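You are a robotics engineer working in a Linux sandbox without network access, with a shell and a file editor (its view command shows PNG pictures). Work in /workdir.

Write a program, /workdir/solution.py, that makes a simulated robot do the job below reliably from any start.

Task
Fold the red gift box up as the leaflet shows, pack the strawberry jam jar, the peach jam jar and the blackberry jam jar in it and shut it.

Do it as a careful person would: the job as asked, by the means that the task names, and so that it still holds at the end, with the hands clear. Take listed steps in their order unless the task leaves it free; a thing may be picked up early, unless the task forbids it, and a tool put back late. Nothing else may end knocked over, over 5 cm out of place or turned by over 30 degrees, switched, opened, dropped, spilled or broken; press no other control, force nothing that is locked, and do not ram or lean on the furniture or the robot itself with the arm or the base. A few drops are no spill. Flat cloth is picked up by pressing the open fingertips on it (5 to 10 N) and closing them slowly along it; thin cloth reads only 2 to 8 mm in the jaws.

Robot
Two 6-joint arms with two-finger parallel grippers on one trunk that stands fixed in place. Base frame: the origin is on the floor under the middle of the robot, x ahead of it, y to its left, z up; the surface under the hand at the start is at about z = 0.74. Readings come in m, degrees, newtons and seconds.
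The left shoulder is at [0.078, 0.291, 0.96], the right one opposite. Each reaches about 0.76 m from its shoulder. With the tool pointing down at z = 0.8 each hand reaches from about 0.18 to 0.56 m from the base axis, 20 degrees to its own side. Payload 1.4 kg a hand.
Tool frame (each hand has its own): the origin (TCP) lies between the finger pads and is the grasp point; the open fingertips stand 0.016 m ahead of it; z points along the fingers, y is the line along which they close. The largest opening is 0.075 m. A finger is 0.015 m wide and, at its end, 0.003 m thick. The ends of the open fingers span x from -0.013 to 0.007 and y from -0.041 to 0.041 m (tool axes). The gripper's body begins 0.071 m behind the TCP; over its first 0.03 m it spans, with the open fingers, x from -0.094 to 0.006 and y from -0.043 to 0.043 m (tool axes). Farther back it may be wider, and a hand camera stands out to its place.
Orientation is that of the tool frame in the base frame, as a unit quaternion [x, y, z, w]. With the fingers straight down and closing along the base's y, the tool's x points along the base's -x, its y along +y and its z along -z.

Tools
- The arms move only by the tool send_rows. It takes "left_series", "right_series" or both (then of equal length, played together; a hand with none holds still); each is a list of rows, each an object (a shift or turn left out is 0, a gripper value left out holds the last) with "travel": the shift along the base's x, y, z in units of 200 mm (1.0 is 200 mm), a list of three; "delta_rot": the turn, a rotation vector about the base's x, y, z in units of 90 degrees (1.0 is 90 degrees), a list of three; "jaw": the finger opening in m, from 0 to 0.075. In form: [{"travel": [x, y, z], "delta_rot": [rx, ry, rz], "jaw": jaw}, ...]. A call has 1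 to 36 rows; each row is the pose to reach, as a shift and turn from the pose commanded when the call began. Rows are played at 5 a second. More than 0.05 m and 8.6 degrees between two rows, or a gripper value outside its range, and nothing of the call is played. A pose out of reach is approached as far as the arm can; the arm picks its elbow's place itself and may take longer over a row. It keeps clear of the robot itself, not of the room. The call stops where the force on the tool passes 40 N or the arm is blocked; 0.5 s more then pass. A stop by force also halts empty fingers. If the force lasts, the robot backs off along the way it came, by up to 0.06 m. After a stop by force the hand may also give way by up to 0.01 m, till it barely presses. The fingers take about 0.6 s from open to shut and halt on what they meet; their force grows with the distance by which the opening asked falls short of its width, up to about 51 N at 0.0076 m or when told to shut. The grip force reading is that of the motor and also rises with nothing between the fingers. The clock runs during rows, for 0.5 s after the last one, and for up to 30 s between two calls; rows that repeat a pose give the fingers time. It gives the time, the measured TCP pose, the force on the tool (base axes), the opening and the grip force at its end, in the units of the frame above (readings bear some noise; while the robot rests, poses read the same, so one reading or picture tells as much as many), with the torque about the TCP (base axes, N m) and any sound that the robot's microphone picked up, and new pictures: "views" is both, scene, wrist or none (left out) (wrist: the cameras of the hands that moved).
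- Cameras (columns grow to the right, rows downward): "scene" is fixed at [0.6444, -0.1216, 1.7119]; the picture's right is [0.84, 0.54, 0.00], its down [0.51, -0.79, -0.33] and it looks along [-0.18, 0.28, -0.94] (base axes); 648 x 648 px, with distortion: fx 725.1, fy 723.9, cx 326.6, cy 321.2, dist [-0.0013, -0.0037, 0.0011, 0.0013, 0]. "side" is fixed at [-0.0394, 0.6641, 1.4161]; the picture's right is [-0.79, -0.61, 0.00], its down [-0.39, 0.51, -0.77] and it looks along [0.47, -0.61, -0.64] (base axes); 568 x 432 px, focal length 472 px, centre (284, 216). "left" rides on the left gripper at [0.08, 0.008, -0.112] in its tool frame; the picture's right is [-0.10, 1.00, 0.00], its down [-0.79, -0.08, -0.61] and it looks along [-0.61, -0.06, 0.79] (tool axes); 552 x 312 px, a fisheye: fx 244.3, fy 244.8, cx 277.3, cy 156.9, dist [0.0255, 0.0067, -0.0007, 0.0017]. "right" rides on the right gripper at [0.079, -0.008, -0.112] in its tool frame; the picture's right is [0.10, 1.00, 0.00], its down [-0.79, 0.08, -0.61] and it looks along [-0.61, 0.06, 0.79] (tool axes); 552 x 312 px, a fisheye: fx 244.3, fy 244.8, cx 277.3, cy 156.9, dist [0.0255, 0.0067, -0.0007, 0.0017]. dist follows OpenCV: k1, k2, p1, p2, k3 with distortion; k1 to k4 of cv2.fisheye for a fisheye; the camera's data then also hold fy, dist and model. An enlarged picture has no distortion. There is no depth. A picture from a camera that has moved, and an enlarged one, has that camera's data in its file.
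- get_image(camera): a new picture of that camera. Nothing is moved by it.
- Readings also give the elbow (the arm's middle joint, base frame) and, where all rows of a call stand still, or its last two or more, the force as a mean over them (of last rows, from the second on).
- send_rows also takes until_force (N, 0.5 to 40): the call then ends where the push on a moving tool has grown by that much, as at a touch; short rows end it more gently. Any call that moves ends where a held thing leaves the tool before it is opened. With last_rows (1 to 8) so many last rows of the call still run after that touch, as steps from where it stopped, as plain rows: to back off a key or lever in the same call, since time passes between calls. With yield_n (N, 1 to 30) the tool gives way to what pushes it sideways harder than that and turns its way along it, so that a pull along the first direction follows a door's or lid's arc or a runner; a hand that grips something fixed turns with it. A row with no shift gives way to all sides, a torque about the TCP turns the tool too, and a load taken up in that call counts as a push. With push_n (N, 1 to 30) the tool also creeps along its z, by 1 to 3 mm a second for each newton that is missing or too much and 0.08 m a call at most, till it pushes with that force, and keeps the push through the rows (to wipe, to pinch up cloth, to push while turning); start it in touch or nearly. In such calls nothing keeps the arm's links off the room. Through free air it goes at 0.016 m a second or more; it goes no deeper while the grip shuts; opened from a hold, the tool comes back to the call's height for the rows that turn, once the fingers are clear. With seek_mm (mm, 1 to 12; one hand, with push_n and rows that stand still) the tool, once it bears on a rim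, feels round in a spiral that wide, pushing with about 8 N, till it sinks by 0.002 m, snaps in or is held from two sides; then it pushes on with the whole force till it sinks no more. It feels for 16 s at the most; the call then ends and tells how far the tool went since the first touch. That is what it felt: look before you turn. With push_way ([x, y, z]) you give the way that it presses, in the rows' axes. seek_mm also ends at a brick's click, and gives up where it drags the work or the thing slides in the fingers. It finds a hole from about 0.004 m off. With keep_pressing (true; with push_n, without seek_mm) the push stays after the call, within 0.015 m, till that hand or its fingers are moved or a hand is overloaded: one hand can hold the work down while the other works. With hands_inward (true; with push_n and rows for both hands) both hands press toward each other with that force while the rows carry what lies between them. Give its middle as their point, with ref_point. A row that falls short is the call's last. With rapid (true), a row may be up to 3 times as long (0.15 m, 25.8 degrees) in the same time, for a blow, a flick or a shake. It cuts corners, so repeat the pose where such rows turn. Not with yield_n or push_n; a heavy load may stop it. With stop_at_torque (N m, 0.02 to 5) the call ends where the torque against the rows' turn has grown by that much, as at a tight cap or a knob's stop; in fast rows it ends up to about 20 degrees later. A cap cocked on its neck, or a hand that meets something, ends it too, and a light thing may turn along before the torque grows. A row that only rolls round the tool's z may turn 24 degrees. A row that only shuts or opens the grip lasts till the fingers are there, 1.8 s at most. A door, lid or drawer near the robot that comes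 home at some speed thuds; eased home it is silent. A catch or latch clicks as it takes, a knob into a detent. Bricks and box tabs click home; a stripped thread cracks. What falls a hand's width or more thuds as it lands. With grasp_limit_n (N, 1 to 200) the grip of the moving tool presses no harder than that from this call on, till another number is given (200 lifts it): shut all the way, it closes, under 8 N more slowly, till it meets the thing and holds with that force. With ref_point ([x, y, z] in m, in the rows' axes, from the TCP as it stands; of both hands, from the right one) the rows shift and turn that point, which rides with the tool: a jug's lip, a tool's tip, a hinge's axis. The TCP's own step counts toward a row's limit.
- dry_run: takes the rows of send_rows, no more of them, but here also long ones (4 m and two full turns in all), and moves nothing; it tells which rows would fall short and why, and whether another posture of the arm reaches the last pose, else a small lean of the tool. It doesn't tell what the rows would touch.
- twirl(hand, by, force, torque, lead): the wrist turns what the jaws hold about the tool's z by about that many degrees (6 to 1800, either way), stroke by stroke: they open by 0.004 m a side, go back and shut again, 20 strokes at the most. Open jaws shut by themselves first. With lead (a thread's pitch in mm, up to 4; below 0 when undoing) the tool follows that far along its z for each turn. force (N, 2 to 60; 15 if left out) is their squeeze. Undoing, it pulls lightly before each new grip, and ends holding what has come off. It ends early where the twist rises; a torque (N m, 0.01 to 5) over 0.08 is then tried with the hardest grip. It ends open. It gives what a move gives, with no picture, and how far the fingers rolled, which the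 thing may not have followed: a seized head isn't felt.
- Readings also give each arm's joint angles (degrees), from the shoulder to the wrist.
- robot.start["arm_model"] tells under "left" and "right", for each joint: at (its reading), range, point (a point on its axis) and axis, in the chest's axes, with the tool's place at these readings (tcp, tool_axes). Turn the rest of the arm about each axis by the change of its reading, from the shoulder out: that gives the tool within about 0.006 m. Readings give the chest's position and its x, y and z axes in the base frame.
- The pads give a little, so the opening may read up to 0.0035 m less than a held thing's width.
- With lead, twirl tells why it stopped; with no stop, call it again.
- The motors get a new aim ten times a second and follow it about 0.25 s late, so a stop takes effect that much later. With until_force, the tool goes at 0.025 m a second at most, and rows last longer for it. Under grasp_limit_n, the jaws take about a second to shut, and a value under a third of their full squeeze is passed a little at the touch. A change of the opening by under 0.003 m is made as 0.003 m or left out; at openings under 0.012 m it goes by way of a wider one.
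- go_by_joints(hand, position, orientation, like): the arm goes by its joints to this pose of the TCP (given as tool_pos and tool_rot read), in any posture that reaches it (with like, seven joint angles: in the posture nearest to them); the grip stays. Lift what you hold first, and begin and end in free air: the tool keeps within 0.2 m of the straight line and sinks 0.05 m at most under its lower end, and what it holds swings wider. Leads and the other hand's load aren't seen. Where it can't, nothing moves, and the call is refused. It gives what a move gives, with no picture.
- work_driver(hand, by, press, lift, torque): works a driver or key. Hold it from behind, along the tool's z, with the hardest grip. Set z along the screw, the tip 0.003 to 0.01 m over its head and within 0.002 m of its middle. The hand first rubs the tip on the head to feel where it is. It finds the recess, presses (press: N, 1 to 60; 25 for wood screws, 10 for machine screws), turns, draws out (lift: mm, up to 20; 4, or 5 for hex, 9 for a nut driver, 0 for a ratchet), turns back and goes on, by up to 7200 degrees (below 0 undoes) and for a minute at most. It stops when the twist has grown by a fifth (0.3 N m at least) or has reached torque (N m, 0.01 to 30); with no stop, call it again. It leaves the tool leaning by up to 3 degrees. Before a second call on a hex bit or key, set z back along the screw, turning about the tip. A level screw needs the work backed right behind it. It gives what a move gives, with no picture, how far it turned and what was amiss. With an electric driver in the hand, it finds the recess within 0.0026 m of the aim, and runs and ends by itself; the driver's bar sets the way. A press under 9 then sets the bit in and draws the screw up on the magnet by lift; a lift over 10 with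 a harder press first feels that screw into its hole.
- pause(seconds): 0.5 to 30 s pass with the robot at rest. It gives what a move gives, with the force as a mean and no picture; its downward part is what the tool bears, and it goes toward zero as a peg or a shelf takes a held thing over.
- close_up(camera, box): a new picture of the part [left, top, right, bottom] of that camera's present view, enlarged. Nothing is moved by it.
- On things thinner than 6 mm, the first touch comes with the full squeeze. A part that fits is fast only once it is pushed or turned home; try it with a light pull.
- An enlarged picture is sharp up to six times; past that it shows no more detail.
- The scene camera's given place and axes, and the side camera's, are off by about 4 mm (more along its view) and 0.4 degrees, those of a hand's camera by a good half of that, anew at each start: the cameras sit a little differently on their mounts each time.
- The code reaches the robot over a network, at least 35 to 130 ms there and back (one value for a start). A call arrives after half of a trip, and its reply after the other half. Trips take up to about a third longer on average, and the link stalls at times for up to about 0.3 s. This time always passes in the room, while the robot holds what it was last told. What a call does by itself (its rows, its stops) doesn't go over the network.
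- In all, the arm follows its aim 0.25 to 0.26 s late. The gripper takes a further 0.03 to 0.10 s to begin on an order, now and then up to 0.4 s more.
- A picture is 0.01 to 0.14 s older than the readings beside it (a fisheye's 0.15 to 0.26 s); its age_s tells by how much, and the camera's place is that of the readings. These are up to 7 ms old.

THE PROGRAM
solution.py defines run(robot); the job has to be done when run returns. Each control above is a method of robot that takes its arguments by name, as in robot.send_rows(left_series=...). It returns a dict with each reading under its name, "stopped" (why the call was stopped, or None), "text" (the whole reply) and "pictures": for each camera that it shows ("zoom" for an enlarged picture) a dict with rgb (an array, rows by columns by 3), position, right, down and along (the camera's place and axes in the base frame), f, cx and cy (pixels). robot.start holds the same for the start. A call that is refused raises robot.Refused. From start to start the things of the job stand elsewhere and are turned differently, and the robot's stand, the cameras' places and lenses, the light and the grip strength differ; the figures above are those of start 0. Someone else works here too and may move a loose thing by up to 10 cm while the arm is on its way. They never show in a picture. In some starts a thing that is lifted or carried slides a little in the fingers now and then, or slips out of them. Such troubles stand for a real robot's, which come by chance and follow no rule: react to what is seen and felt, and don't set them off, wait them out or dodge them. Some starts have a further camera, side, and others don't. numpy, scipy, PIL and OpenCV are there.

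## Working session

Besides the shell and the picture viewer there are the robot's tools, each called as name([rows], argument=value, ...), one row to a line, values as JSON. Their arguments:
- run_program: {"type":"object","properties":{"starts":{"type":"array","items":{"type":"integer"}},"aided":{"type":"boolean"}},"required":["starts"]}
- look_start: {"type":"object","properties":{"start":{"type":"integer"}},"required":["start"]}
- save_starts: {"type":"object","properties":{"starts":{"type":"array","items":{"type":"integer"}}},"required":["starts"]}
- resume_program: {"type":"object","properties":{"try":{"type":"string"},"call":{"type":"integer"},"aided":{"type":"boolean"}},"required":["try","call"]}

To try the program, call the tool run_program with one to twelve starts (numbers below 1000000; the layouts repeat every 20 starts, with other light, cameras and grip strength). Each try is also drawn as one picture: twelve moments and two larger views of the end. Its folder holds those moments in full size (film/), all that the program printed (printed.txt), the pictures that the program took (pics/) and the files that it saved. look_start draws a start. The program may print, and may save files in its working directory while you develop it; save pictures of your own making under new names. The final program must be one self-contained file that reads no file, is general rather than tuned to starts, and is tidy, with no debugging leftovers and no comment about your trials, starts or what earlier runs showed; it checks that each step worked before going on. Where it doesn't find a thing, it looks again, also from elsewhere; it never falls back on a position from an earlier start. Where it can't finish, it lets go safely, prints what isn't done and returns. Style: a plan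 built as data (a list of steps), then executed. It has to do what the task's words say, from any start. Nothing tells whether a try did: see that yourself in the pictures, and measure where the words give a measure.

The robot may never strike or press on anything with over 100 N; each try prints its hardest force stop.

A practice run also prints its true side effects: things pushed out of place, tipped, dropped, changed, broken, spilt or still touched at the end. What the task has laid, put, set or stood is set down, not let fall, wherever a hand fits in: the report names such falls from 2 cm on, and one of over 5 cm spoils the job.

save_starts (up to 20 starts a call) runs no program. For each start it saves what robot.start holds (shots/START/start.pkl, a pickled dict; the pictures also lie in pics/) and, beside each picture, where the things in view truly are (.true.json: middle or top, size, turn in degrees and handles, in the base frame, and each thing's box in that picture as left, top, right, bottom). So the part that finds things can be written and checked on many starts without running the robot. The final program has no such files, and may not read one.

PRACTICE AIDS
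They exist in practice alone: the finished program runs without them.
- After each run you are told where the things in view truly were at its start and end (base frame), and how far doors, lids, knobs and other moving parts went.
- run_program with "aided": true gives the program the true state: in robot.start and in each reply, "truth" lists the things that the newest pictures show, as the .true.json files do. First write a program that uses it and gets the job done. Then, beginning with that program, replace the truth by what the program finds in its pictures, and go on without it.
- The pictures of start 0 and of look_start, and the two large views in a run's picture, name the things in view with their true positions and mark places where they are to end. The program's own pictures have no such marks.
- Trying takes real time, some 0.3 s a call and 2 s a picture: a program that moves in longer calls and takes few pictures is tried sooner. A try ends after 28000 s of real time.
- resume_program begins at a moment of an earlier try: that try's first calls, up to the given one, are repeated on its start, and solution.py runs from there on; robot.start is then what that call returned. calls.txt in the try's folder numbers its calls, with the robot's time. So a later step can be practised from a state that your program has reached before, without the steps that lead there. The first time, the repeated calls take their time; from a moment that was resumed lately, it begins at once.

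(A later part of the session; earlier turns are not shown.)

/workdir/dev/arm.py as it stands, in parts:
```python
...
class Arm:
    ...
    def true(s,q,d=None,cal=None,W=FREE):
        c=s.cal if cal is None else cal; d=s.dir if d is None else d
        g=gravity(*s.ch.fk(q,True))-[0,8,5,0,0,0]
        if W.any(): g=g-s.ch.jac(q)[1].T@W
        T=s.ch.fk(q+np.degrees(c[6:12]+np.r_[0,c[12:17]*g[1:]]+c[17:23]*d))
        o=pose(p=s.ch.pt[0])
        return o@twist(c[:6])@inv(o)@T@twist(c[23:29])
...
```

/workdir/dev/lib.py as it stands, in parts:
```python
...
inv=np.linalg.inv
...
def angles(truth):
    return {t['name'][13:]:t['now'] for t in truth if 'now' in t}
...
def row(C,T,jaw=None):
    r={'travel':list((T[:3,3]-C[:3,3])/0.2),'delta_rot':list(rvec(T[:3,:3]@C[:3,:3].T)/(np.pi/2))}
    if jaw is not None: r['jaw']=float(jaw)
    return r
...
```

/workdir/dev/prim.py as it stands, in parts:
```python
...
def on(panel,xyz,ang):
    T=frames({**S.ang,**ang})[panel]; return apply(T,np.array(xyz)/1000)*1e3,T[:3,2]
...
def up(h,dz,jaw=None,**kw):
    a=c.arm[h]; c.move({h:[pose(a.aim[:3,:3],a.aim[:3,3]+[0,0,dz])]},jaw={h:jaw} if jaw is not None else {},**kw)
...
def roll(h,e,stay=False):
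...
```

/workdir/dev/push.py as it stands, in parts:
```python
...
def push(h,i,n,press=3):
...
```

View /tmp/m.png

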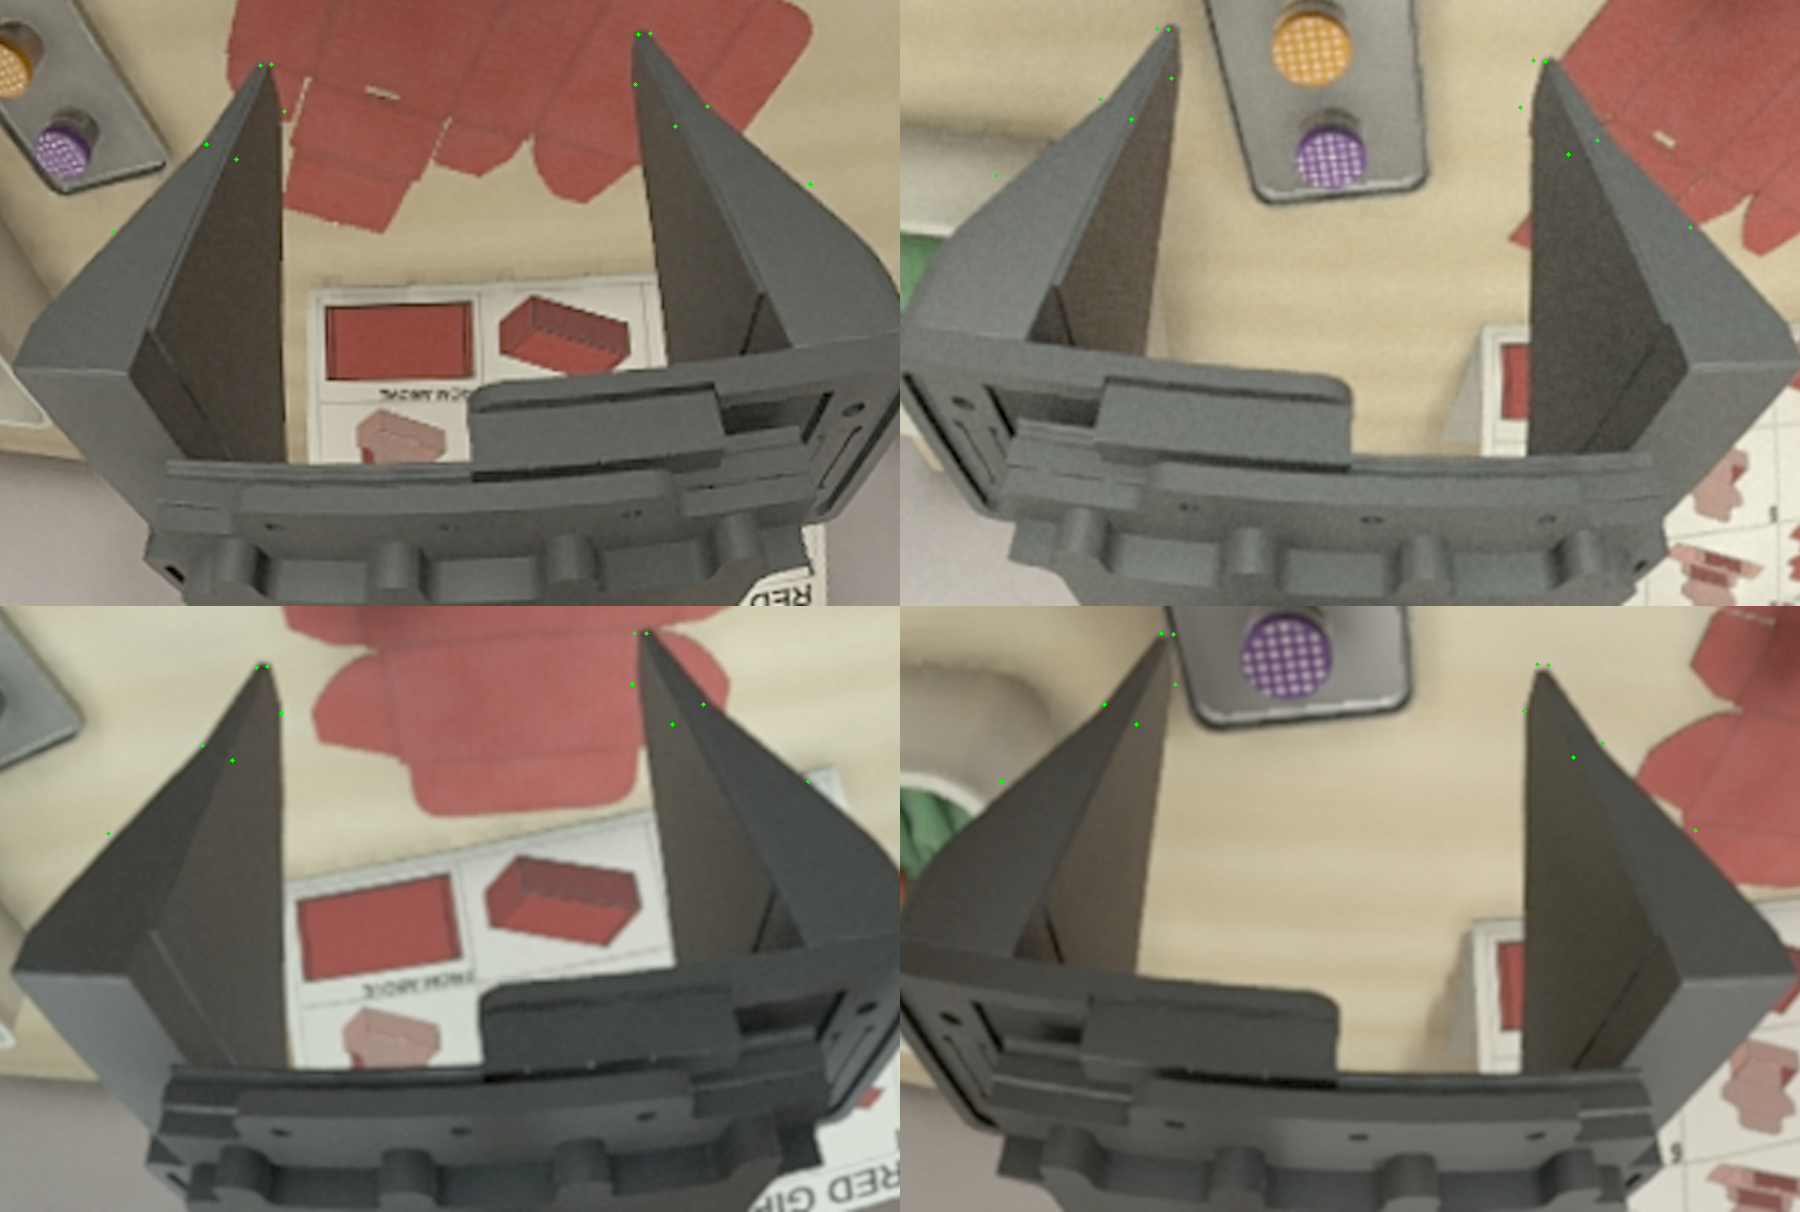

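```bash
mkdir -p /workdir/src; cd /workdir/src; cat > a_geometry.py <<'E'
"""Fold the red gift box, pack the three jam jars in it and shut it.

Lengths are in mm, angles in degrees, forces in N.  Poses are 4 x 4 matrices.
The box frame has x along the box (to its right), y toward the lid and z up
from the table.  An end of the box is -1 (left) or +1 (right).
"""
from collections import namedtuple

import cv2
import numpy as np
from numpy.linalg import inv, norm
from scipy.spatial.distance import cdist
from scipy.spatial.transform import Rotation

TABLE = 740.0
X, Y, Z = np.eye(3)
HANDS = ('left', 'right')
OTHER = {'left': 'right', 'right': 'left'}


class Trouble(Exception):
    """A step did not go as planned; it may be tried again."""


# ---------------------------------------------------------------- geometry

def unit(v):
    v = np.asarray(v, float)
    return v / (norm(v, axis=-1, keepdims=True) + 1e-12)


def sin(angle):
    return np.sin(np.radians(angle))


def cos(angle):
    return np.cos(np.radians(angle))


def heading(angle):
    return np.array([cos(angle), sin(angle), 0.0])


def rot(axis, angle):
    x, y, z = axis
    K = np.array([[0, -z, y], [z, 0, -x], [-y, x, 0.0]])
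    return np.eye(3) + sin(angle) * K + (1 - cos(angle)) * K @ K


def turn_of(R):
    return np.degrees(Rotation.from_matrix(R).as_rotvec())


def pose(R=np.eye(3), p=(0, 0, 0)):
    T = np.eye(4)
    T[:3, :3], T[:3, 3] = R, p
    return T


def shift(*p):
    return pose(p=np.hstack(p))


def twist(x):
    return pose(rot(unit(x[3:]), norm(x[3:])), x[:3])


def apply(T, points):
    return np.asarray(points, float) @ T[:3, :3].T + T[:3, 3]


def on_table(x, y, yaw):
    return pose(rot(Z, yaw), (x, y, TABLE))


def place_of(T):
    return np.array([T[0, 3], T[1, 3], np.degrees(np.arctan2(T[1, 0], T[0, 0]))])


def apart(A, B):
    """Distance and angle between two poses."""
    return norm(B[:3, 3] - A[:3, 3]), norm(turn_of(B[:3, :3] @ A[:3, :3].T))


def blend(A, B, t):
    w = turn_of(B[:3, :3] @ A[:3, :3].T)
    return pose(rot(unit(w), t * norm(w)) @ A[:3, :3], A[:3, 3] + t * (B[:3, 3] - A[:3, 3]))


def polyline(corners, step):
    return np.vstack([np.linspace(a, b, int(norm(np.subtract(b, a)) / step) + 1, endpoint=False)
                      for a, b in zip(corners, corners[1:])] + [corners[-1]])


def solve_robustly(residuals, start, scale, spread, mean=0.0, rounds=3):
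    """Least squares that discounts outliers, with a Gaussian prior on the unknowns."""
    x, spread = np.array(start, float), np.asarray(spread, float)
    for _ in range(rounds):
        r = residuals(x)
        J = np.array([(residuals(x + d) - r) / 1e-3 for d in np.eye(len(x)) * 1e-3]).T
        w = 1 / (scale ** 2 + r ** 2)
        H = J.T @ (J * w[:, None]) + np.diag(spread ** -2.0)
        x = x - np.linalg.solve(H, J.T @ (w * r) + (x - mean) / spread ** 2)
    return x, residuals(x), np.sqrt(np.diag(inv(H)))


E
cat > b_arm.py <<'E'
# ---------------------------------------------------------------- the arms

JOINTS = [0, 1, 3, 4, 5, 6]
STIFFNESS = np.array([80, 80, 80, 10, 10, 10.0])      # of the joints, N m per radian
LINK_WEIGHTS = np.array([1.47, 0.98, 0.47, 0.4, 0.7]) * 9.81
# The unknowns of an arm: place of its foot, joint offsets, sag, backlash, place of its tool.
ERROR_SPREAD = np.r_[[8] * 3, [1.2] * 3, [2] * 6, [0.08, 0.1, 0.8, 0.8, 0.8], [0.15] * 6,
                     [1.5] * 3, [0.8] * 3]
FREE = np.zeros(6)
TIP = np.array([0, 0, 16.0])
OPEN = 75


def read_pose(reply, side):
    return pose(Rotation.from_quat(reply[side + '_tool_rot']).as_matrix(),
                np.multiply(reply[side + '_tool_pos'], 1000))


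def camera_pose(picture):
    axes = np.c_[picture['right'], picture['down'], picture['along']]
    return pose(Rotation.from_matrix(axes).as_matrix(), np.multiply(picture['position'], 1000))


def hand_points(gap):
    """Points on the surface of a hand, in its tool frame."""
    parts = []
    for s in (-1, 1):
        for z, y, back in (((16, -15, -32, -50, -68), (0, 0, 2, 4, 4), (-6, -38, -55, -94, -94)),
                           ((16, -10, -32, -50, -68), (2.5, 7, 18, 27, 27), (-6, -32, -55, -94, -94))):
            for t in (0, 0.5, 1):
                parts.append(np.c_[6 + t * (np.array(back) - 6), s * (gap / 2 + np.array(y)), z])
    rack = max(44, 65 - gap / 2)
    for z, front, back, y in ((-64, 6, -94, 44), (-86, 6, -94, 44), (-68, -5, -85, rack), (-86, -5, -85, rack)):
        parts.append([(front, y, z), (front, -y, z), (back, -y, z), (back, y, z), (front, y, z)])
    parts += [[(-44 + 29 * cos(a), 29 * sin(a), z) for z in (-86, -200)] for a in range(0, 360, 60)]
    parts.append([(-15, 0, -123), (75, 0, -123)])
    parts += [[(85 + x, y, -121 + z) for y in (-19, 19)] for x, z in ((15, 0), (-15, 0), (0, 15), (0, -15))]
    return np.vstack([polyline(part, 13) for part in parts])


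HAND_SHUT, HAND_OPEN = hand_points(0), hand_points(OPEN)


class Chain:
    """The kinematics of one arm, as its motors read."""

    def __init__(self, start, side):
        model = start['arm_model'][side]
        chest = pose(np.array(start['chest axes']).T, np.multiply(start['chest position'], 1000))
        self.q0 = np.array(model['at'])[JOINTS]
        self.limits = np.array(model['range'])[JOINTS]
        self.points = apply(chest, np.array(model['point'])[JOINTS] * 1000)
        self.axes = unit(np.array(model['axis'])[JOINTS] @ chest[:3, :3].T)
        axes = Rotation.from_matrix(chest[:3, :3] @ np.array(model['tool_axes']).T).as_matrix()
        self.T0 = pose(axes, apply(chest, np.multiply(model['tcp'], 1000)))

    def links(self, q):
        """The tool's pose and each joint's place and axis."""
        R, p, points, axes = np.eye(3), np.zeros(3), [], []
        for point, axis, angle in zip(self.points, self.axes, q - self.q0):
            points.append(R @ point + p)
            axes.append(R @ axis)
            Q = rot(axis, angle)
            p, R = p + R @ (point - Q @ point), R @ Q
        return pose(R, p) @ self.T0, np.array(points), np.array(axes)

    def tool(self, q):
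        return self.links(q)[0]

    def jacobian(self, q):
        """The tool's pose and its motion (m, radians) for a radian of each joint."""
        T, points, axes = self.links(q)
        return T, np.vstack([np.cross(axes, T[:3, 3] - points).T / 1000, axes.T])

    def load(self, q, push=FREE):
        """Joint torques (N m) from the arm's weight, less those of a push by the tool."""
        T, P, axes = self.links(q)
        centres = np.array([(P[1] + P[2]) / 2, (P[2] + P[3]) / 2, (P[3] + P[4]) / 2, P[5],
                            apply(T, [-35, 0, -110])])
        torque = np.zeros(6)
        for j in range(1, 6):
            lever = LINK_WEIGHTS[j - 1:] @ (centres[j - 1:] - P[j]) / 1000
            torque[j] = axes[j, 1] * lever[0] - axes[j, 0] * lever[1]
        return torque - self.jacobian(q)[1].T @ push if push.any() else torque

    def reach(self, G, q, rounds=30):
        """Joint angles near q that give the pose G, and by how much they miss it."""
        weight = np.array([1, 1, 1, 0.2, 0.2, 0.2])
        for _ in range(rounds):
            T, J = self.jacobian(q)
            miss = weight * np.r_[(G[:3, 3] - T[:3, 3]) / 1000, np.radians(turn_of(G[:3, :3] @ T[:3, :3].T))]
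            if norm(miss) < 2e-5:
                break
            J = J * weight[:, None]
            step = np.degrees(np.linalg.solve(J.T @ J + 1e-5 * np.eye(6), J.T @ miss))
            q = np.clip(q + step * min(1, 25 / (max(abs(step)) + 1e-9)), *self.limits.T)
        return q, norm(miss) * 1000

    def posture(self, G):
        """The elbow-up joint angles for a pose, in closed form; None out of reach."""
        P, A = self.points, self.axes
        out0 = np.cross(A[1], Z)
        out0 *= np.sign(out0 @ (P[3] - P[0]))
        across0, z0, z = np.cross(Z, out0), self.T0[:3, 2], G[:3, 2]
        wrist0 = P[5] + A[5] * ((P[4] - P[5]) @ A[5])
        wrist = apply(G @ inv(self.T0), wrist0)
        out = unit((wrist - P[0]) * [1, 1, 0])

        def plane(v, way):
            return complex(v @ way, -v[2])
        upper, fore, last = (plane(v, out0) for v in (P[2] - P[1], P[3] - P[2], wrist0 - P[3]))
        hand = plane(z, out) / (abs(plane(z, out)) + 1e-12) * abs(last)
        span = plane(wrist - P[0], out) - plane(P[1] - P[0], out0) - hand
        k = (abs(upper) ** 2 + abs(span) ** 2 - abs(fore) ** 2) / (2 * abs(upper) * abs(span))
        if abs(k) >= 1:
            return None
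        elbow = span / abs(span) * abs(upper) * np.exp(-1j * np.arccos(k))
        t = np.angle([elbow / upper, (span - elbow) / fore, hand / last])
        change = np.degrees([np.arctan2(out @ across0, out @ out0), t[0], t[1] - t[0], t[2] - t[1],
                             np.arcsin(z0 @ across0) - np.arcsin(np.clip(z @ np.cross(Z, out), -1, 1)), 0])
        sign = np.sign((A * [Z, across0, across0, across0, np.cross(across0, wrist0 - P[3]), z0]).sum(1))
        change *= sign
        rest = self.tool(self.q0 + change)[:3, :3].T @ G[:3, :3]
        change[5] = sign[5] * np.degrees(np.arctan2(rest[1, 0], rest[0, 0]))
        middle = self.limits.mean(1)
        return (self.q0 + change - middle + 180) % 360 - 180 + middle

    def margin(self, q):
        """How far a posture is from the nearest joint limit."""
        return -99 if q is None else min((q - self.limits[:, 0]).min(), (self.limits[:, 1] - q).min())


Row = namedtuple('Row', 'command q way push jaw')


class Arm:
    """One arm: where its tool truly is, and what to command to get it somewhere."""

    def __init__(self, start, side):
        self.side, self.chain = side, Chain(start, side)
        self.errors = np.zeros(len(ERROR_SPREAD))
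        self.mount = inv(read_pose(start, side)) @ camera_pose(start['pictures'][side])
        self.read(start)
        self.row = Row(read_pose(start, side), self.q, np.zeros(6), FREE, OPEN)
        self.bias = np.zeros(6)

    def read(self, reply):
        coarse = np.array(reply[self.side + '_joint angles'], float)[JOINTS]
        self.q = self.chain.reach(read_pose(reply, self.side), coarse, 4)[0]
        self.gap = reply[self.side + '_finger_gap'] * 1000
        self.force = np.array(reply[self.side + '_wrist_force'])

    def true_pose(self, q, way=0.0, push=FREE, errors=None):
        """The tool's true pose at readings q; way tells how each joint last turned."""
        e = self.errors if errors is None else errors
        load = self.chain.load(q, push) - [0, 8, 5, 0, 0, 0]
        foot = shift(self.chain.points[0])
        T = self.chain.tool(q + e[6:12] + np.r_[0, e[12:17] * load[1:]] + e[17:23] * way)
        return foot @ twist(e[:6]) @ inv(foot) @ T @ twist(e[23:])

    @property
    def now(self):
        return self.true_pose(self.q, self.row.way, self.row.push)

    @property
    def aim(self):
        return self.true_pose(self.row.q, self.row.way, self.row.push)

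    def solve(self, G, q, way=0.0, push=FREE):
        """The readings near q at which the tool truly has the pose G."""
        for _ in range(3):
            q, miss = self.chain.reach(G @ inv(self.true_pose(q, way, push)) @ self.chain.tool(q), q)
        if miss > 3:
            raise Trouble(f'out of the {self.side} arm\'s reach')
        return q

    def make_row(self, q, way, push, jaw):
        """Command beyond q by what joint friction and the wanted push take up."""
        friction = [0.35, 0.1, 0.1, 0.43, 0.54, 0.68] + abs(self.chain.load(q, push)) * [0, 0.125, 0.185, 0.78, 0.9, 0.7]
        give = np.degrees(self.chain.jacobian(q)[1].T @ push / STIFFNESS)
        return Row(self.chain.tool(q + way * friction + give + self.bias), q, way, push, jaw)

    def body(self, q, gap):
        """Points on the hand and along the links, with the thickness around each."""
        joints = self.chain.links(q)[1]
        links = np.vstack([np.linspace(a, b, 6) for a, b in zip(joints[1:5], joints[2:6])])
        hand = apply(self.true_pose(q), hand_points(gap) if 0 < gap < OPEN else HAND_OPEN if gap else HAND_SHUT)
        return np.vstack([hand, links]), np.r_[np.zeros(len(hand)), np.full(len(links), 42.0)]


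E
cat > c_box.py <<'E'
# ---------------------------------------------------------------- the box

Panel = namedtuple('Panel', 'parent crease axis outline')
END = {-1: 'L', 1: 'R'}
CARD = 3.0


def cut_blank():
    """The panels of the flat blank, each after the one that it hangs on."""
    def across(half):
        return half + [(-x, y) for x, y in half[::-1] if x]

    def along(half):
        return half + [(x, -y) for x, y in half[::-1]]
    panels = {
        'base': (None, (0, 0), X, across([(90.7, -46.6), (90.7, 46.6)])),
        'front': ('base', (0, -46.6), -X,
                  across([(0, -93.4), (5.4, -95), (9.3, -99), (11, -104.2), (87.5, -104.2), (87.5, -46.6)])),
        'back': ('base', (0, 46.6), X, across([(87.5, 46.6), (87.5, 104.4)])),
        'lid': ('back', (0, 104.4), X, across([(80, 104.4), (80, 194.6)])),
        'tuck': ('lid', (0, 194.6), X,
                 across([(74.6, 194.6), (74.6, 223), (73, 231.8), (68.3, 238.8), (61.3, 243.6), (52.4, 245.2)]))}
    ear = [(87.4, 49.8), (125.4, 49.8), (129.4, 53.9), (129.4, 86.5), (104.6, 101.1), (87.4, 102.2)]
    wing = [(79.4, 107.2), (87, 108.6), (95.5, 112.2), (103.5, 117.8), (112, 125.5), (120, 134.5),
            (127.9, 145.2), (127.9, 170.2), (79.4, 187.3)]
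    for e, end in END.items():
        for name, parent, crease, outline in (
                ('front ear', 'front', 87.4, [(x, -y) for x, y in ear]),
                ('back ear', 'back', 87.4, ear),
                ('wing', 'lid', 79.4, wing),
                ('outer', 'base', 90.7, along([(90.7, 46.8), (96, 47.8), (149.2, 47.8)])),
                ('top', 'outer' + end, 149.2, along([(149.2, 43.7), (155.7, 43.7)])),
                ('inner', 'top' + end, 155.7, along([(155.7, 43.7), (211, 40.7), (211, 10), (214, 8.2)]))):
            panels[name + end] = (parent, (e * crease, 0), -e * Y, [(e * x, y) for x, y in outline])
    return {name: Panel(parent, np.r_[crease, CARD / 2], axis, np.array([(*p, CARD / 2) for p in outline]))
            for name, (parent, crease, axis, outline) in panels.items()}


PANELS = cut_blank()
RIMS = {name: polyline([*panel.outline, panel.outline[0]], 6) for name, panel in PANELS.items()}
FLAT = dict.fromkeys(PANELS, 0.0)


def frames(angles, B=np.eye(4)):
    """For each panel, the move that takes it from the flat blank to where it is."""
    out = {}
    for name, panel in PANELS.items():
        R = rot(panel.axis, angles.get(name, 0))
        out[name] = out.get(panel.parent, B) @ pose(R, panel.crease - R @ panel.crease)
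    return out


def lineage(name):
    return [name] + lineage(PANELS[name].parent) if name else []


def face(name, angles):
    """A panel's crease, its direction away from the crease and its inner normal, in the box frame."""
    panel, T = PANELS[name], frames(angles)[name]
    return apply(T, panel.crease), T[:3, :3] @ np.cross(Z, panel.axis), T[:3, 2]


def distance_to_panel(points, name, T):
    local, corners = apply(inv(T), points), PANELS[name].outline[:, :2]
    side = np.roll(corners, -1, 0) - corners
    v = local[:, None, :2] - corners
    t = np.clip((v * side).sum(2) / (side * side).sum(1), 0, 1)
    to_rim = norm(v - t[..., None] * side, axis=2).min(1)
    crossed = (v[..., 1] > 0) != (v[..., 1] > side[:, 1])
    crossed &= v[..., 0] < side[:, 0] * v[..., 1] / np.where(side[:, 1] == 0, 1e-9, side[:, 1])
    return np.hypot(np.where(crossed.sum(1) % 2, 0, to_rim), local[:, 2] - CARD / 2) - CARD / 2


E
cat > d_vision.py <<'E'
# ---------------------------------------------------------------- pictures

class View:
    """A picture, its camera's pose, and which pixels show red card or bare table."""

    def __init__(self, picture, T=None):
        self.picture = picture
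        self.T = camera_pose(picture) if T is None else T
        self.rgb = cv2.GaussianBlur(picture['rgb'].astype('f4'), (0, 0), 0.8)
        r, g, b = np.moveaxis(self.rgb, 2, 0)
        warm, yellow = (r - g) / (r + g + 10), (g - b) / (g + b + 10)
        self.red = (warm > 0.27) & (yellow < 0.2) & (r > 22)
        wood = (warm < 0.2) & (yellow > 0.07) & (g > 45)
        hue = [np.median(c[wood]) if wood.any() else 0 for c in (warm, yellow)]
        self.wood = wood & (warm < hue[0] + 0.09) & (yellow > 0.62 * hue[1])

    def project(self, points, T=None):
        p, T = self.picture, self.T if T is None else T
        d = (np.reshape(points, (-1, 3)) - T[:3, 3]) @ T[:3, :3]
        k = p.get('dist')
        if p.get('model') == 'fisheye':
            r = np.hypot(d[:, 0], d[:, 1]) + 1e-9
            t = np.arctan2(r, d[:, 2])
            xy = d[:, :2] * (t * np.polyval([*k[3::-1], 1], np.minimum(t * t, 2.5)) / r)[:, None]
        else:
            xy = d[:, :2] / np.maximum(d[:, 2:], 1)
            if k is not None:
                x, y = xy.T
                r2 = np.minimum(x * x + y * y, 2)
                g = 1 + r2 * (k[0] + r2 * k[1])
                xy = np.c_[x * g + 2 * k[2] * x * y + k[3] * (r2 + 2 * x * x),
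                           y * g + k[2] * (r2 + 2 * y * y) + 2 * k[3] * x * y]
        return xy * [p['f'], p.get('fy', p['f'])] + [p['cx'], p['cy']]

    def from_above(self, image, xs, ys, z):
        """The image as a map of the level plane at z; index it by [x, y]."""
        gx, gy = np.meshgrid(xs, ys, indexing='ij')
        pixels = self.project(np.stack([gx, gy, np.full(gx.shape, z)], -1))
        return sample(image, pixels.reshape(*gx.shape, 2))

    def draw(self, placed, names=PANELS, mask=None):
        """The outline of panels, as this camera would see it."""
        mask = np.zeros(self.red.shape, 'u1') if mask is None else mask.copy()
        for name in names:
            rim = RIMS[name]
            faces = self.project(apply(placed[name], np.vstack([rim - Z, rim + Z])))
            for polygon in np.clip(faces * 8, -2e4, 2e4).round().astype('i4').reshape(2, -1, 2):
                cv2.fillPoly(mask, [polygon], 1, shift=3)
        return mask

    def rim_points(self, placed):
        """Points of the box's silhouette: their panels, places and outward normals in the picture."""
        mask, found = self.draw(placed), []
        for index, (name, rim) in enumerate(RIMS.items()):
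            T = placed[name]
            points = apply(T, (rim[1:] + rim[:-1]) / 2)
            u = self.project(points)
            along = unit(self.project(points + unit(np.diff(rim, axis=0)) @ T[:3, :3].T) - u)
            thick = self.project(points + T[:3, 2]) - u
            for normal in (along[:, ::-1] * [1, -1], along[:, ::-1] * [-1, 1]):
                edge = points + T[:3, 2] * CARD / 2 * np.sign((thick * normal).sum(1))[:, None]
                found.append(np.c_[np.full(len(edge), index), edge, normal])
        found = np.vstack(found)
        beyond = self.project(found[:, 1:4])[:, None] + found[:, None, 4:] * np.array([1.6, 3, 5])[:, None]
        found = found[sample(1 - mask, beyond).min(1) > 0.5]
        return found[:, 0].astype(int), found[:, 1:4], found[:, 4:]

    def find_rim(self, points, normals, reach, T=None):
        """Look along the normals for where red card meets the table."""
        steps = np.arange(-reach - 3, reach + 3.01, 0.5)
        u = self.project(points, T)
        pixels = u[:, None] + normals[:, None] * steps[:, None]
        green = sample(self.rgb[..., 1], pixels)
        fits = (sample(self.red, pixels)[:, :-12] > 0.6) & (sample(self.wood, pixels)[:, 12:] > 0.6)
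        rise = (green[:, 7:-5] - green[:, 5:-7]) / (green[:, 12:] + 5)
        offset, good = strongest(rise, fits, steps[6:-6])
        return u + normals * offset[:, None], good


def sample(image, pixels):
    pixels = np.asarray(pixels, 'f4')
    return cv2.remap(image.astype('f4'), pixels[..., 0], pixels[..., 1], cv2.INTER_LINEAR)


def strongest(rise, fits, steps):
    """For each row of rise, the place of its best peak between the steps, and whether it has one."""
    score = np.where(fits, rise * (1 - 0.3 * abs(steps) / steps[-1]), 0)
    rows, best = np.arange(len(rise)), np.clip(score.argmax(1), 1, len(steps) - 2)
    before, peak, after = (rise[rows, best + k] for k in (-1, 0, 1))
    nudge = 0.25 * (before - after) / np.minimum(before - 2 * peak + after, -1e-6)
    return steps[best] + nudge, (score[rows, best] > 0.06) & (abs(nudge) < 0.8)


def locate_camera(view, B, reaches, spread):
    """The camera's true pose, from the outline of the flat blank at B; also how many edge points agree."""
    placed, x = frames(FLAT, B), np.zeros(6)
    _, points, normals = view.rim_points(placed)
    for reach in reaches:
        if len(points) < 30:
            return view.T, 0
        seen, good = view.find_rim(points, normals, reach, view.T @ twist(x))
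        if good.sum() < 30:
            return view.T, 0

        def misses(x):
            return ((view.project(points[good], view.T @ twist(x)) - seen[good]) * normals[good]).sum(1)
        x, miss, _ = solve_robustly(misses, x, reach / 5, spread)
    return view.T @ twist(x), int((abs(miss) < 0.6).sum())


def search_box(view, angles, around=None):
    """The rough place (x, y, yaw) of the box with these folds, anywhere on the table or around a place."""
    cell, size = 5, 321
    centre = np.array([400.0, 150.0]) if around is None else around[:2]
    xs, ys = (c + cell * (np.arange(size) - size // 2) for c in centre)
    evidence = view.from_above(view.red.astype('f4') - view.wood, xs, ys, TABLE)
    reach = 70 if around is None else 28
    best = (-np.inf, None)
    for yaw in np.arange(-180, 180, 4.0) if around is None else around[2] + np.arange(-48, 49, 4.0):
        mask = view.draw(frames(angles, on_table(*centre, yaw)))
        shape = view.from_above(mask, xs[90:-90], ys[90:-90], TABLE)
        score = cv2.matchTemplate(evidence, shape, cv2.TM_CCORR)[90 - reach:91 + reach, 90 - reach:91 + reach]
        cells = np.unravel_index(score.argmax(), score.shape)
        if score.max() > best[0]:
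            best = (score.max(), np.r_[centre + cell * (np.array(cells) - reach), yaw])
    return best[1]


def fit_box(views, place, angles, doubts, reaches=(8, 5, 3, 2)):
    """Fit the box's place, and the folds named in doubts (with their spreads), to its silhouette.

    Gives the place, the angles, how uncertain each unknown stays and the share of the rim that agrees.
    """
    names = list(doubts)
    mean = np.r_[place, [angles[name] for name in names]]
    spread = np.r_[20, 20, 10, list(doubts.values())]
    hangs_on = np.array([[name in lineage(panel) for name in names] for panel in PANELS]).reshape(len(PANELS), -1)
    x = mean.copy()
    for reach in reaches:
        B = on_table(*x[:3])
        placed = frames({**angles, **dict(zip(names, x[3:]))}, B)
        misses, slopes, scales, in_sight = [np.zeros(0)], [np.zeros((0, len(x)))], [np.zeros(0)], 0
        for view in views:
            panels, points, normals = view.rim_points(placed)
            if not len(points):
                continue
            near = 2.5 if view.picture.get('model') == 'fisheye' else 1
            seen, good = view.find_rim(points, normals, reach * near)
            u = view.project(points)
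            in_sight += (sample(view.red | view.wood, u[:, None] + normals[:, None] * [[-3], [3]]).min(1) > 0.5).sum()
            motions = [np.tile(X, (len(points), 1)), np.tile(Y, (len(points), 1)),
                       np.cross(Z, points - B[:3, 3]) * np.radians(1)]
            for k, name in enumerate(names):
                T, panel = placed[name], PANELS[name]
                swing = np.cross(T[:3, :3] @ panel.axis, points - apply(T, panel.crease))
                motions.append(swing * np.radians(1) * hangs_on[panels, k, None])
            slope = np.array([((view.project(points + m / 10) - u) * normals).sum(1) * 10 for m in motions]).T
            misses.append(((u - seen) * normals).sum(1)[good])
            slopes.append(slope[good])
            scales.append(np.full(good.sum(), reach * near / 3))
        miss, slope, scale = np.concatenate(misses), np.vstack(slopes), np.concatenate(scales)
        x0 = x
        x, miss, doubt = solve_robustly(lambda x: miss + slope @ (x - x0), x, scale, spread, mean)
    agreeing = (abs(miss) < 1.5 * scale).sum()
    return x[:3], {**angles, **dict(zip(names, x[3:]))}, doubt, agreeing / max(in_sight, 25)


E
cd ..; cat > dev/t_find.py <<'E'
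import pickle,json,time
exec(''.join(open(f'/workdir/src/{n}.py').read() for n in ('a_geometry','b_arm','c_box','d_vision')))
np.set_printoptions(precision=1,suppress=True,linewidth=200)
ims=[]
for i in range(20):
    s=pickle.load(open(f'/workdir/shots/{i}/start.pkl','rb')); v=View(s['pictures']['scene']); t=time.time()
    import glob; tr=[x for x in json.load(open(glob.glob(f'/workdir/shots/{i}/pics/*scene*.true.json')[0]))['things'] if x['name']=='red gift box'][0]
    p=search_box(v,FLAT); t1=time.time(); q,_,d,sh=fit_box([v],p,FLAT,{}); T,n=locate_camera(v,on_table(*q),(3,2),[4,4,8,.4,.4,.4])
    print(i,p,q,q-[tr['centre'][0]*1e3,tr['centre'][1]*1e3,tr['yaw']],d*10,round(sh,2),n,(inv(v.T)@T)[:3,3],round(t1-t,1),round(time.time()-t1,1))
    im=np.zeros((648,648,3),'u1'); im[v.red]=(0,0,200); im[v.wood]=(120,180,200)
    for u in v.project(v.rim_points(frames(FLAT,on_table(*q)))[1]): cv2.circle(im,tuple(u.astype(int)),1,(0,255,0))
    ims.append(cv2.resize(im,(380,380),interpolation=cv2.INTER_AREA))
cv2.imwrite('/tmp/m.png',np.vstack([np.hstack(ims[i:i+5]) for i in range(0,20,5)]))
E
python3 dev/t_find.py
```

```text
0 [405. 140. -24.] [405.5 140.9 -24.1] [-5.5  6.9 -0.1] [1.4 1.2 0.4] 0.71 243 [-6.5 -8.4  6.6] 0.3 0.0
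1 [375. 310. -72.] [374.6 308.2 -70.8] [7.6 1.2 0.2] [1.3 1.7 0.5] 0.95 199 [ 1.  -0.6  6.8] 0.3 0.0
2 [440. 165. -68.] [440.9 165.9 -66.9] [ 0.9 -6.1  0.1] [1.3 1.6 0.5] 0.96 231 [-2.4  1.  -4.4] 0.3 0.0
3 [405. 245. -96.] [403.6 244.1 -96.3] [-0.4 -1.9 -0.3] [1.5 1.9 0.6] 0.95 171 [ 0.7 -2.1 -1.5] 0.3 0.0
4 [ 380.  300. -104.] [ 378.6  304.  -105.2] [4.6 2.  0.8] [1.3 1.6 0.4] 0.88 219 [-2.6 -2.7  7.7] 0.3 0.0
5 [375. 125. -64.] [374.1 128.1 -64. ] [ 8.1 -3.9 -0. ] [1.2 1.4 0.4] 0.8 203 [-6.5 -0.3  6.4] 0.3 0.0
6 [415. 180. -36.] [415.2 181.2 -36.4] [ 4.2 -0.8 -0.4] [1.9 1.7 0.6] 0.87 184 [-3.1 -1.4  6.6] 0.3 0.0
7 [ 305.  165. -144.] [ 304.   162.4 -142.1] [-9.  -5.6 -0.1] [1.6 1.8 0.7] 0.93 147 [ 2.8 -1.3  1.2] 0.3 0.0
8 [340. 255. -84.] [337.3 255.3 -85.9] [8.3 1.3 0.1] [1.7 1.8 0.6] 0.83 165 [-1.3 -3.3  8.8] 0.3 0.0
9 [360.  80. -96.] [362.1  79.7 -97.2] [ 2.1 -2.3 -0.2] [0.9 1.2 0.4] 0.99 227 [-5.6  1.5  2.4] 0.3 0.0
10 [355. 125. -92.] [355.3 129.6 -93.9] [ 6.3 -5.4  0.1] [1.5 2.  0.6] 0.64 184 [-5.2 -2.7 10.8] 0.3 0.0
11 [295. 150. -92.] [294.2 155.9 -94.2] [ 9.2 -0.1 -0.2] [1.2 1.6 0.5] 0.97 199 [-8.2  0.6 -3.5] 0.3 0.0
12 [ 315.  145. -100.] [316.8 146.1 -98.1] [ 0.8  2.1 -0.1] [1.2 1.6 0.5] 0.84 196 [-4.1  1.1  7.2] 0.3 0.0
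13 [400. 350. -72.] [400.2 347.6 -70.3] [ 2.2 -5.4 -0.3] [1.3 1.5 0.5] 0.98 211 [ 1.3 -3.1  0.8] 0.3 0.0
14 [ 405.  225. -100.] [ 404.8  230.9 -101.7] [-3.2 -6.1  0.3] [1.2 1.6 0.5] 0.97 189 [ 3.1 -2.5  1.2] 0.3 0.0
15 [320. 210. -96.] [320.3 212.8 -96.6] [ 5.3 -8.2  0.4] [1.2 1.6 0.5] 0.95 182 [-2.  -3.5  7. ] 0.3 0.0
16 [475. 195. -76.] [472.8 194.2 -75.9] [0.8 0.2 0.1] [1.1 1.3 0.4] 0.99 210 [-0.  -1.1  3. ] 0.2 0.0
17 [ 275.   90. -108.] [ 275.2   92.8 -107.7] [-10.8  -9.2   0.3] [1.1 1.6 0.5] 0.96 187 [ 1.3 -6.6  1.6] 0.3 0.0
18 [405. 230. -96.] [405.8 231.4 -95.7] [-4.2 -8.6  0.3] [1.3 1.7 0.5] 0.95 187 [ 2.5 -1.   4.1] 0.3 0.0
19 [ 410.  230. -116.] [ 408.4  230.9 -114.8] [-7.6 -2.1  0.2] [1.3 1.8 0.6] 0.97 204 [ 6.5 -0.4 -0.5] 0.3 0.0
```

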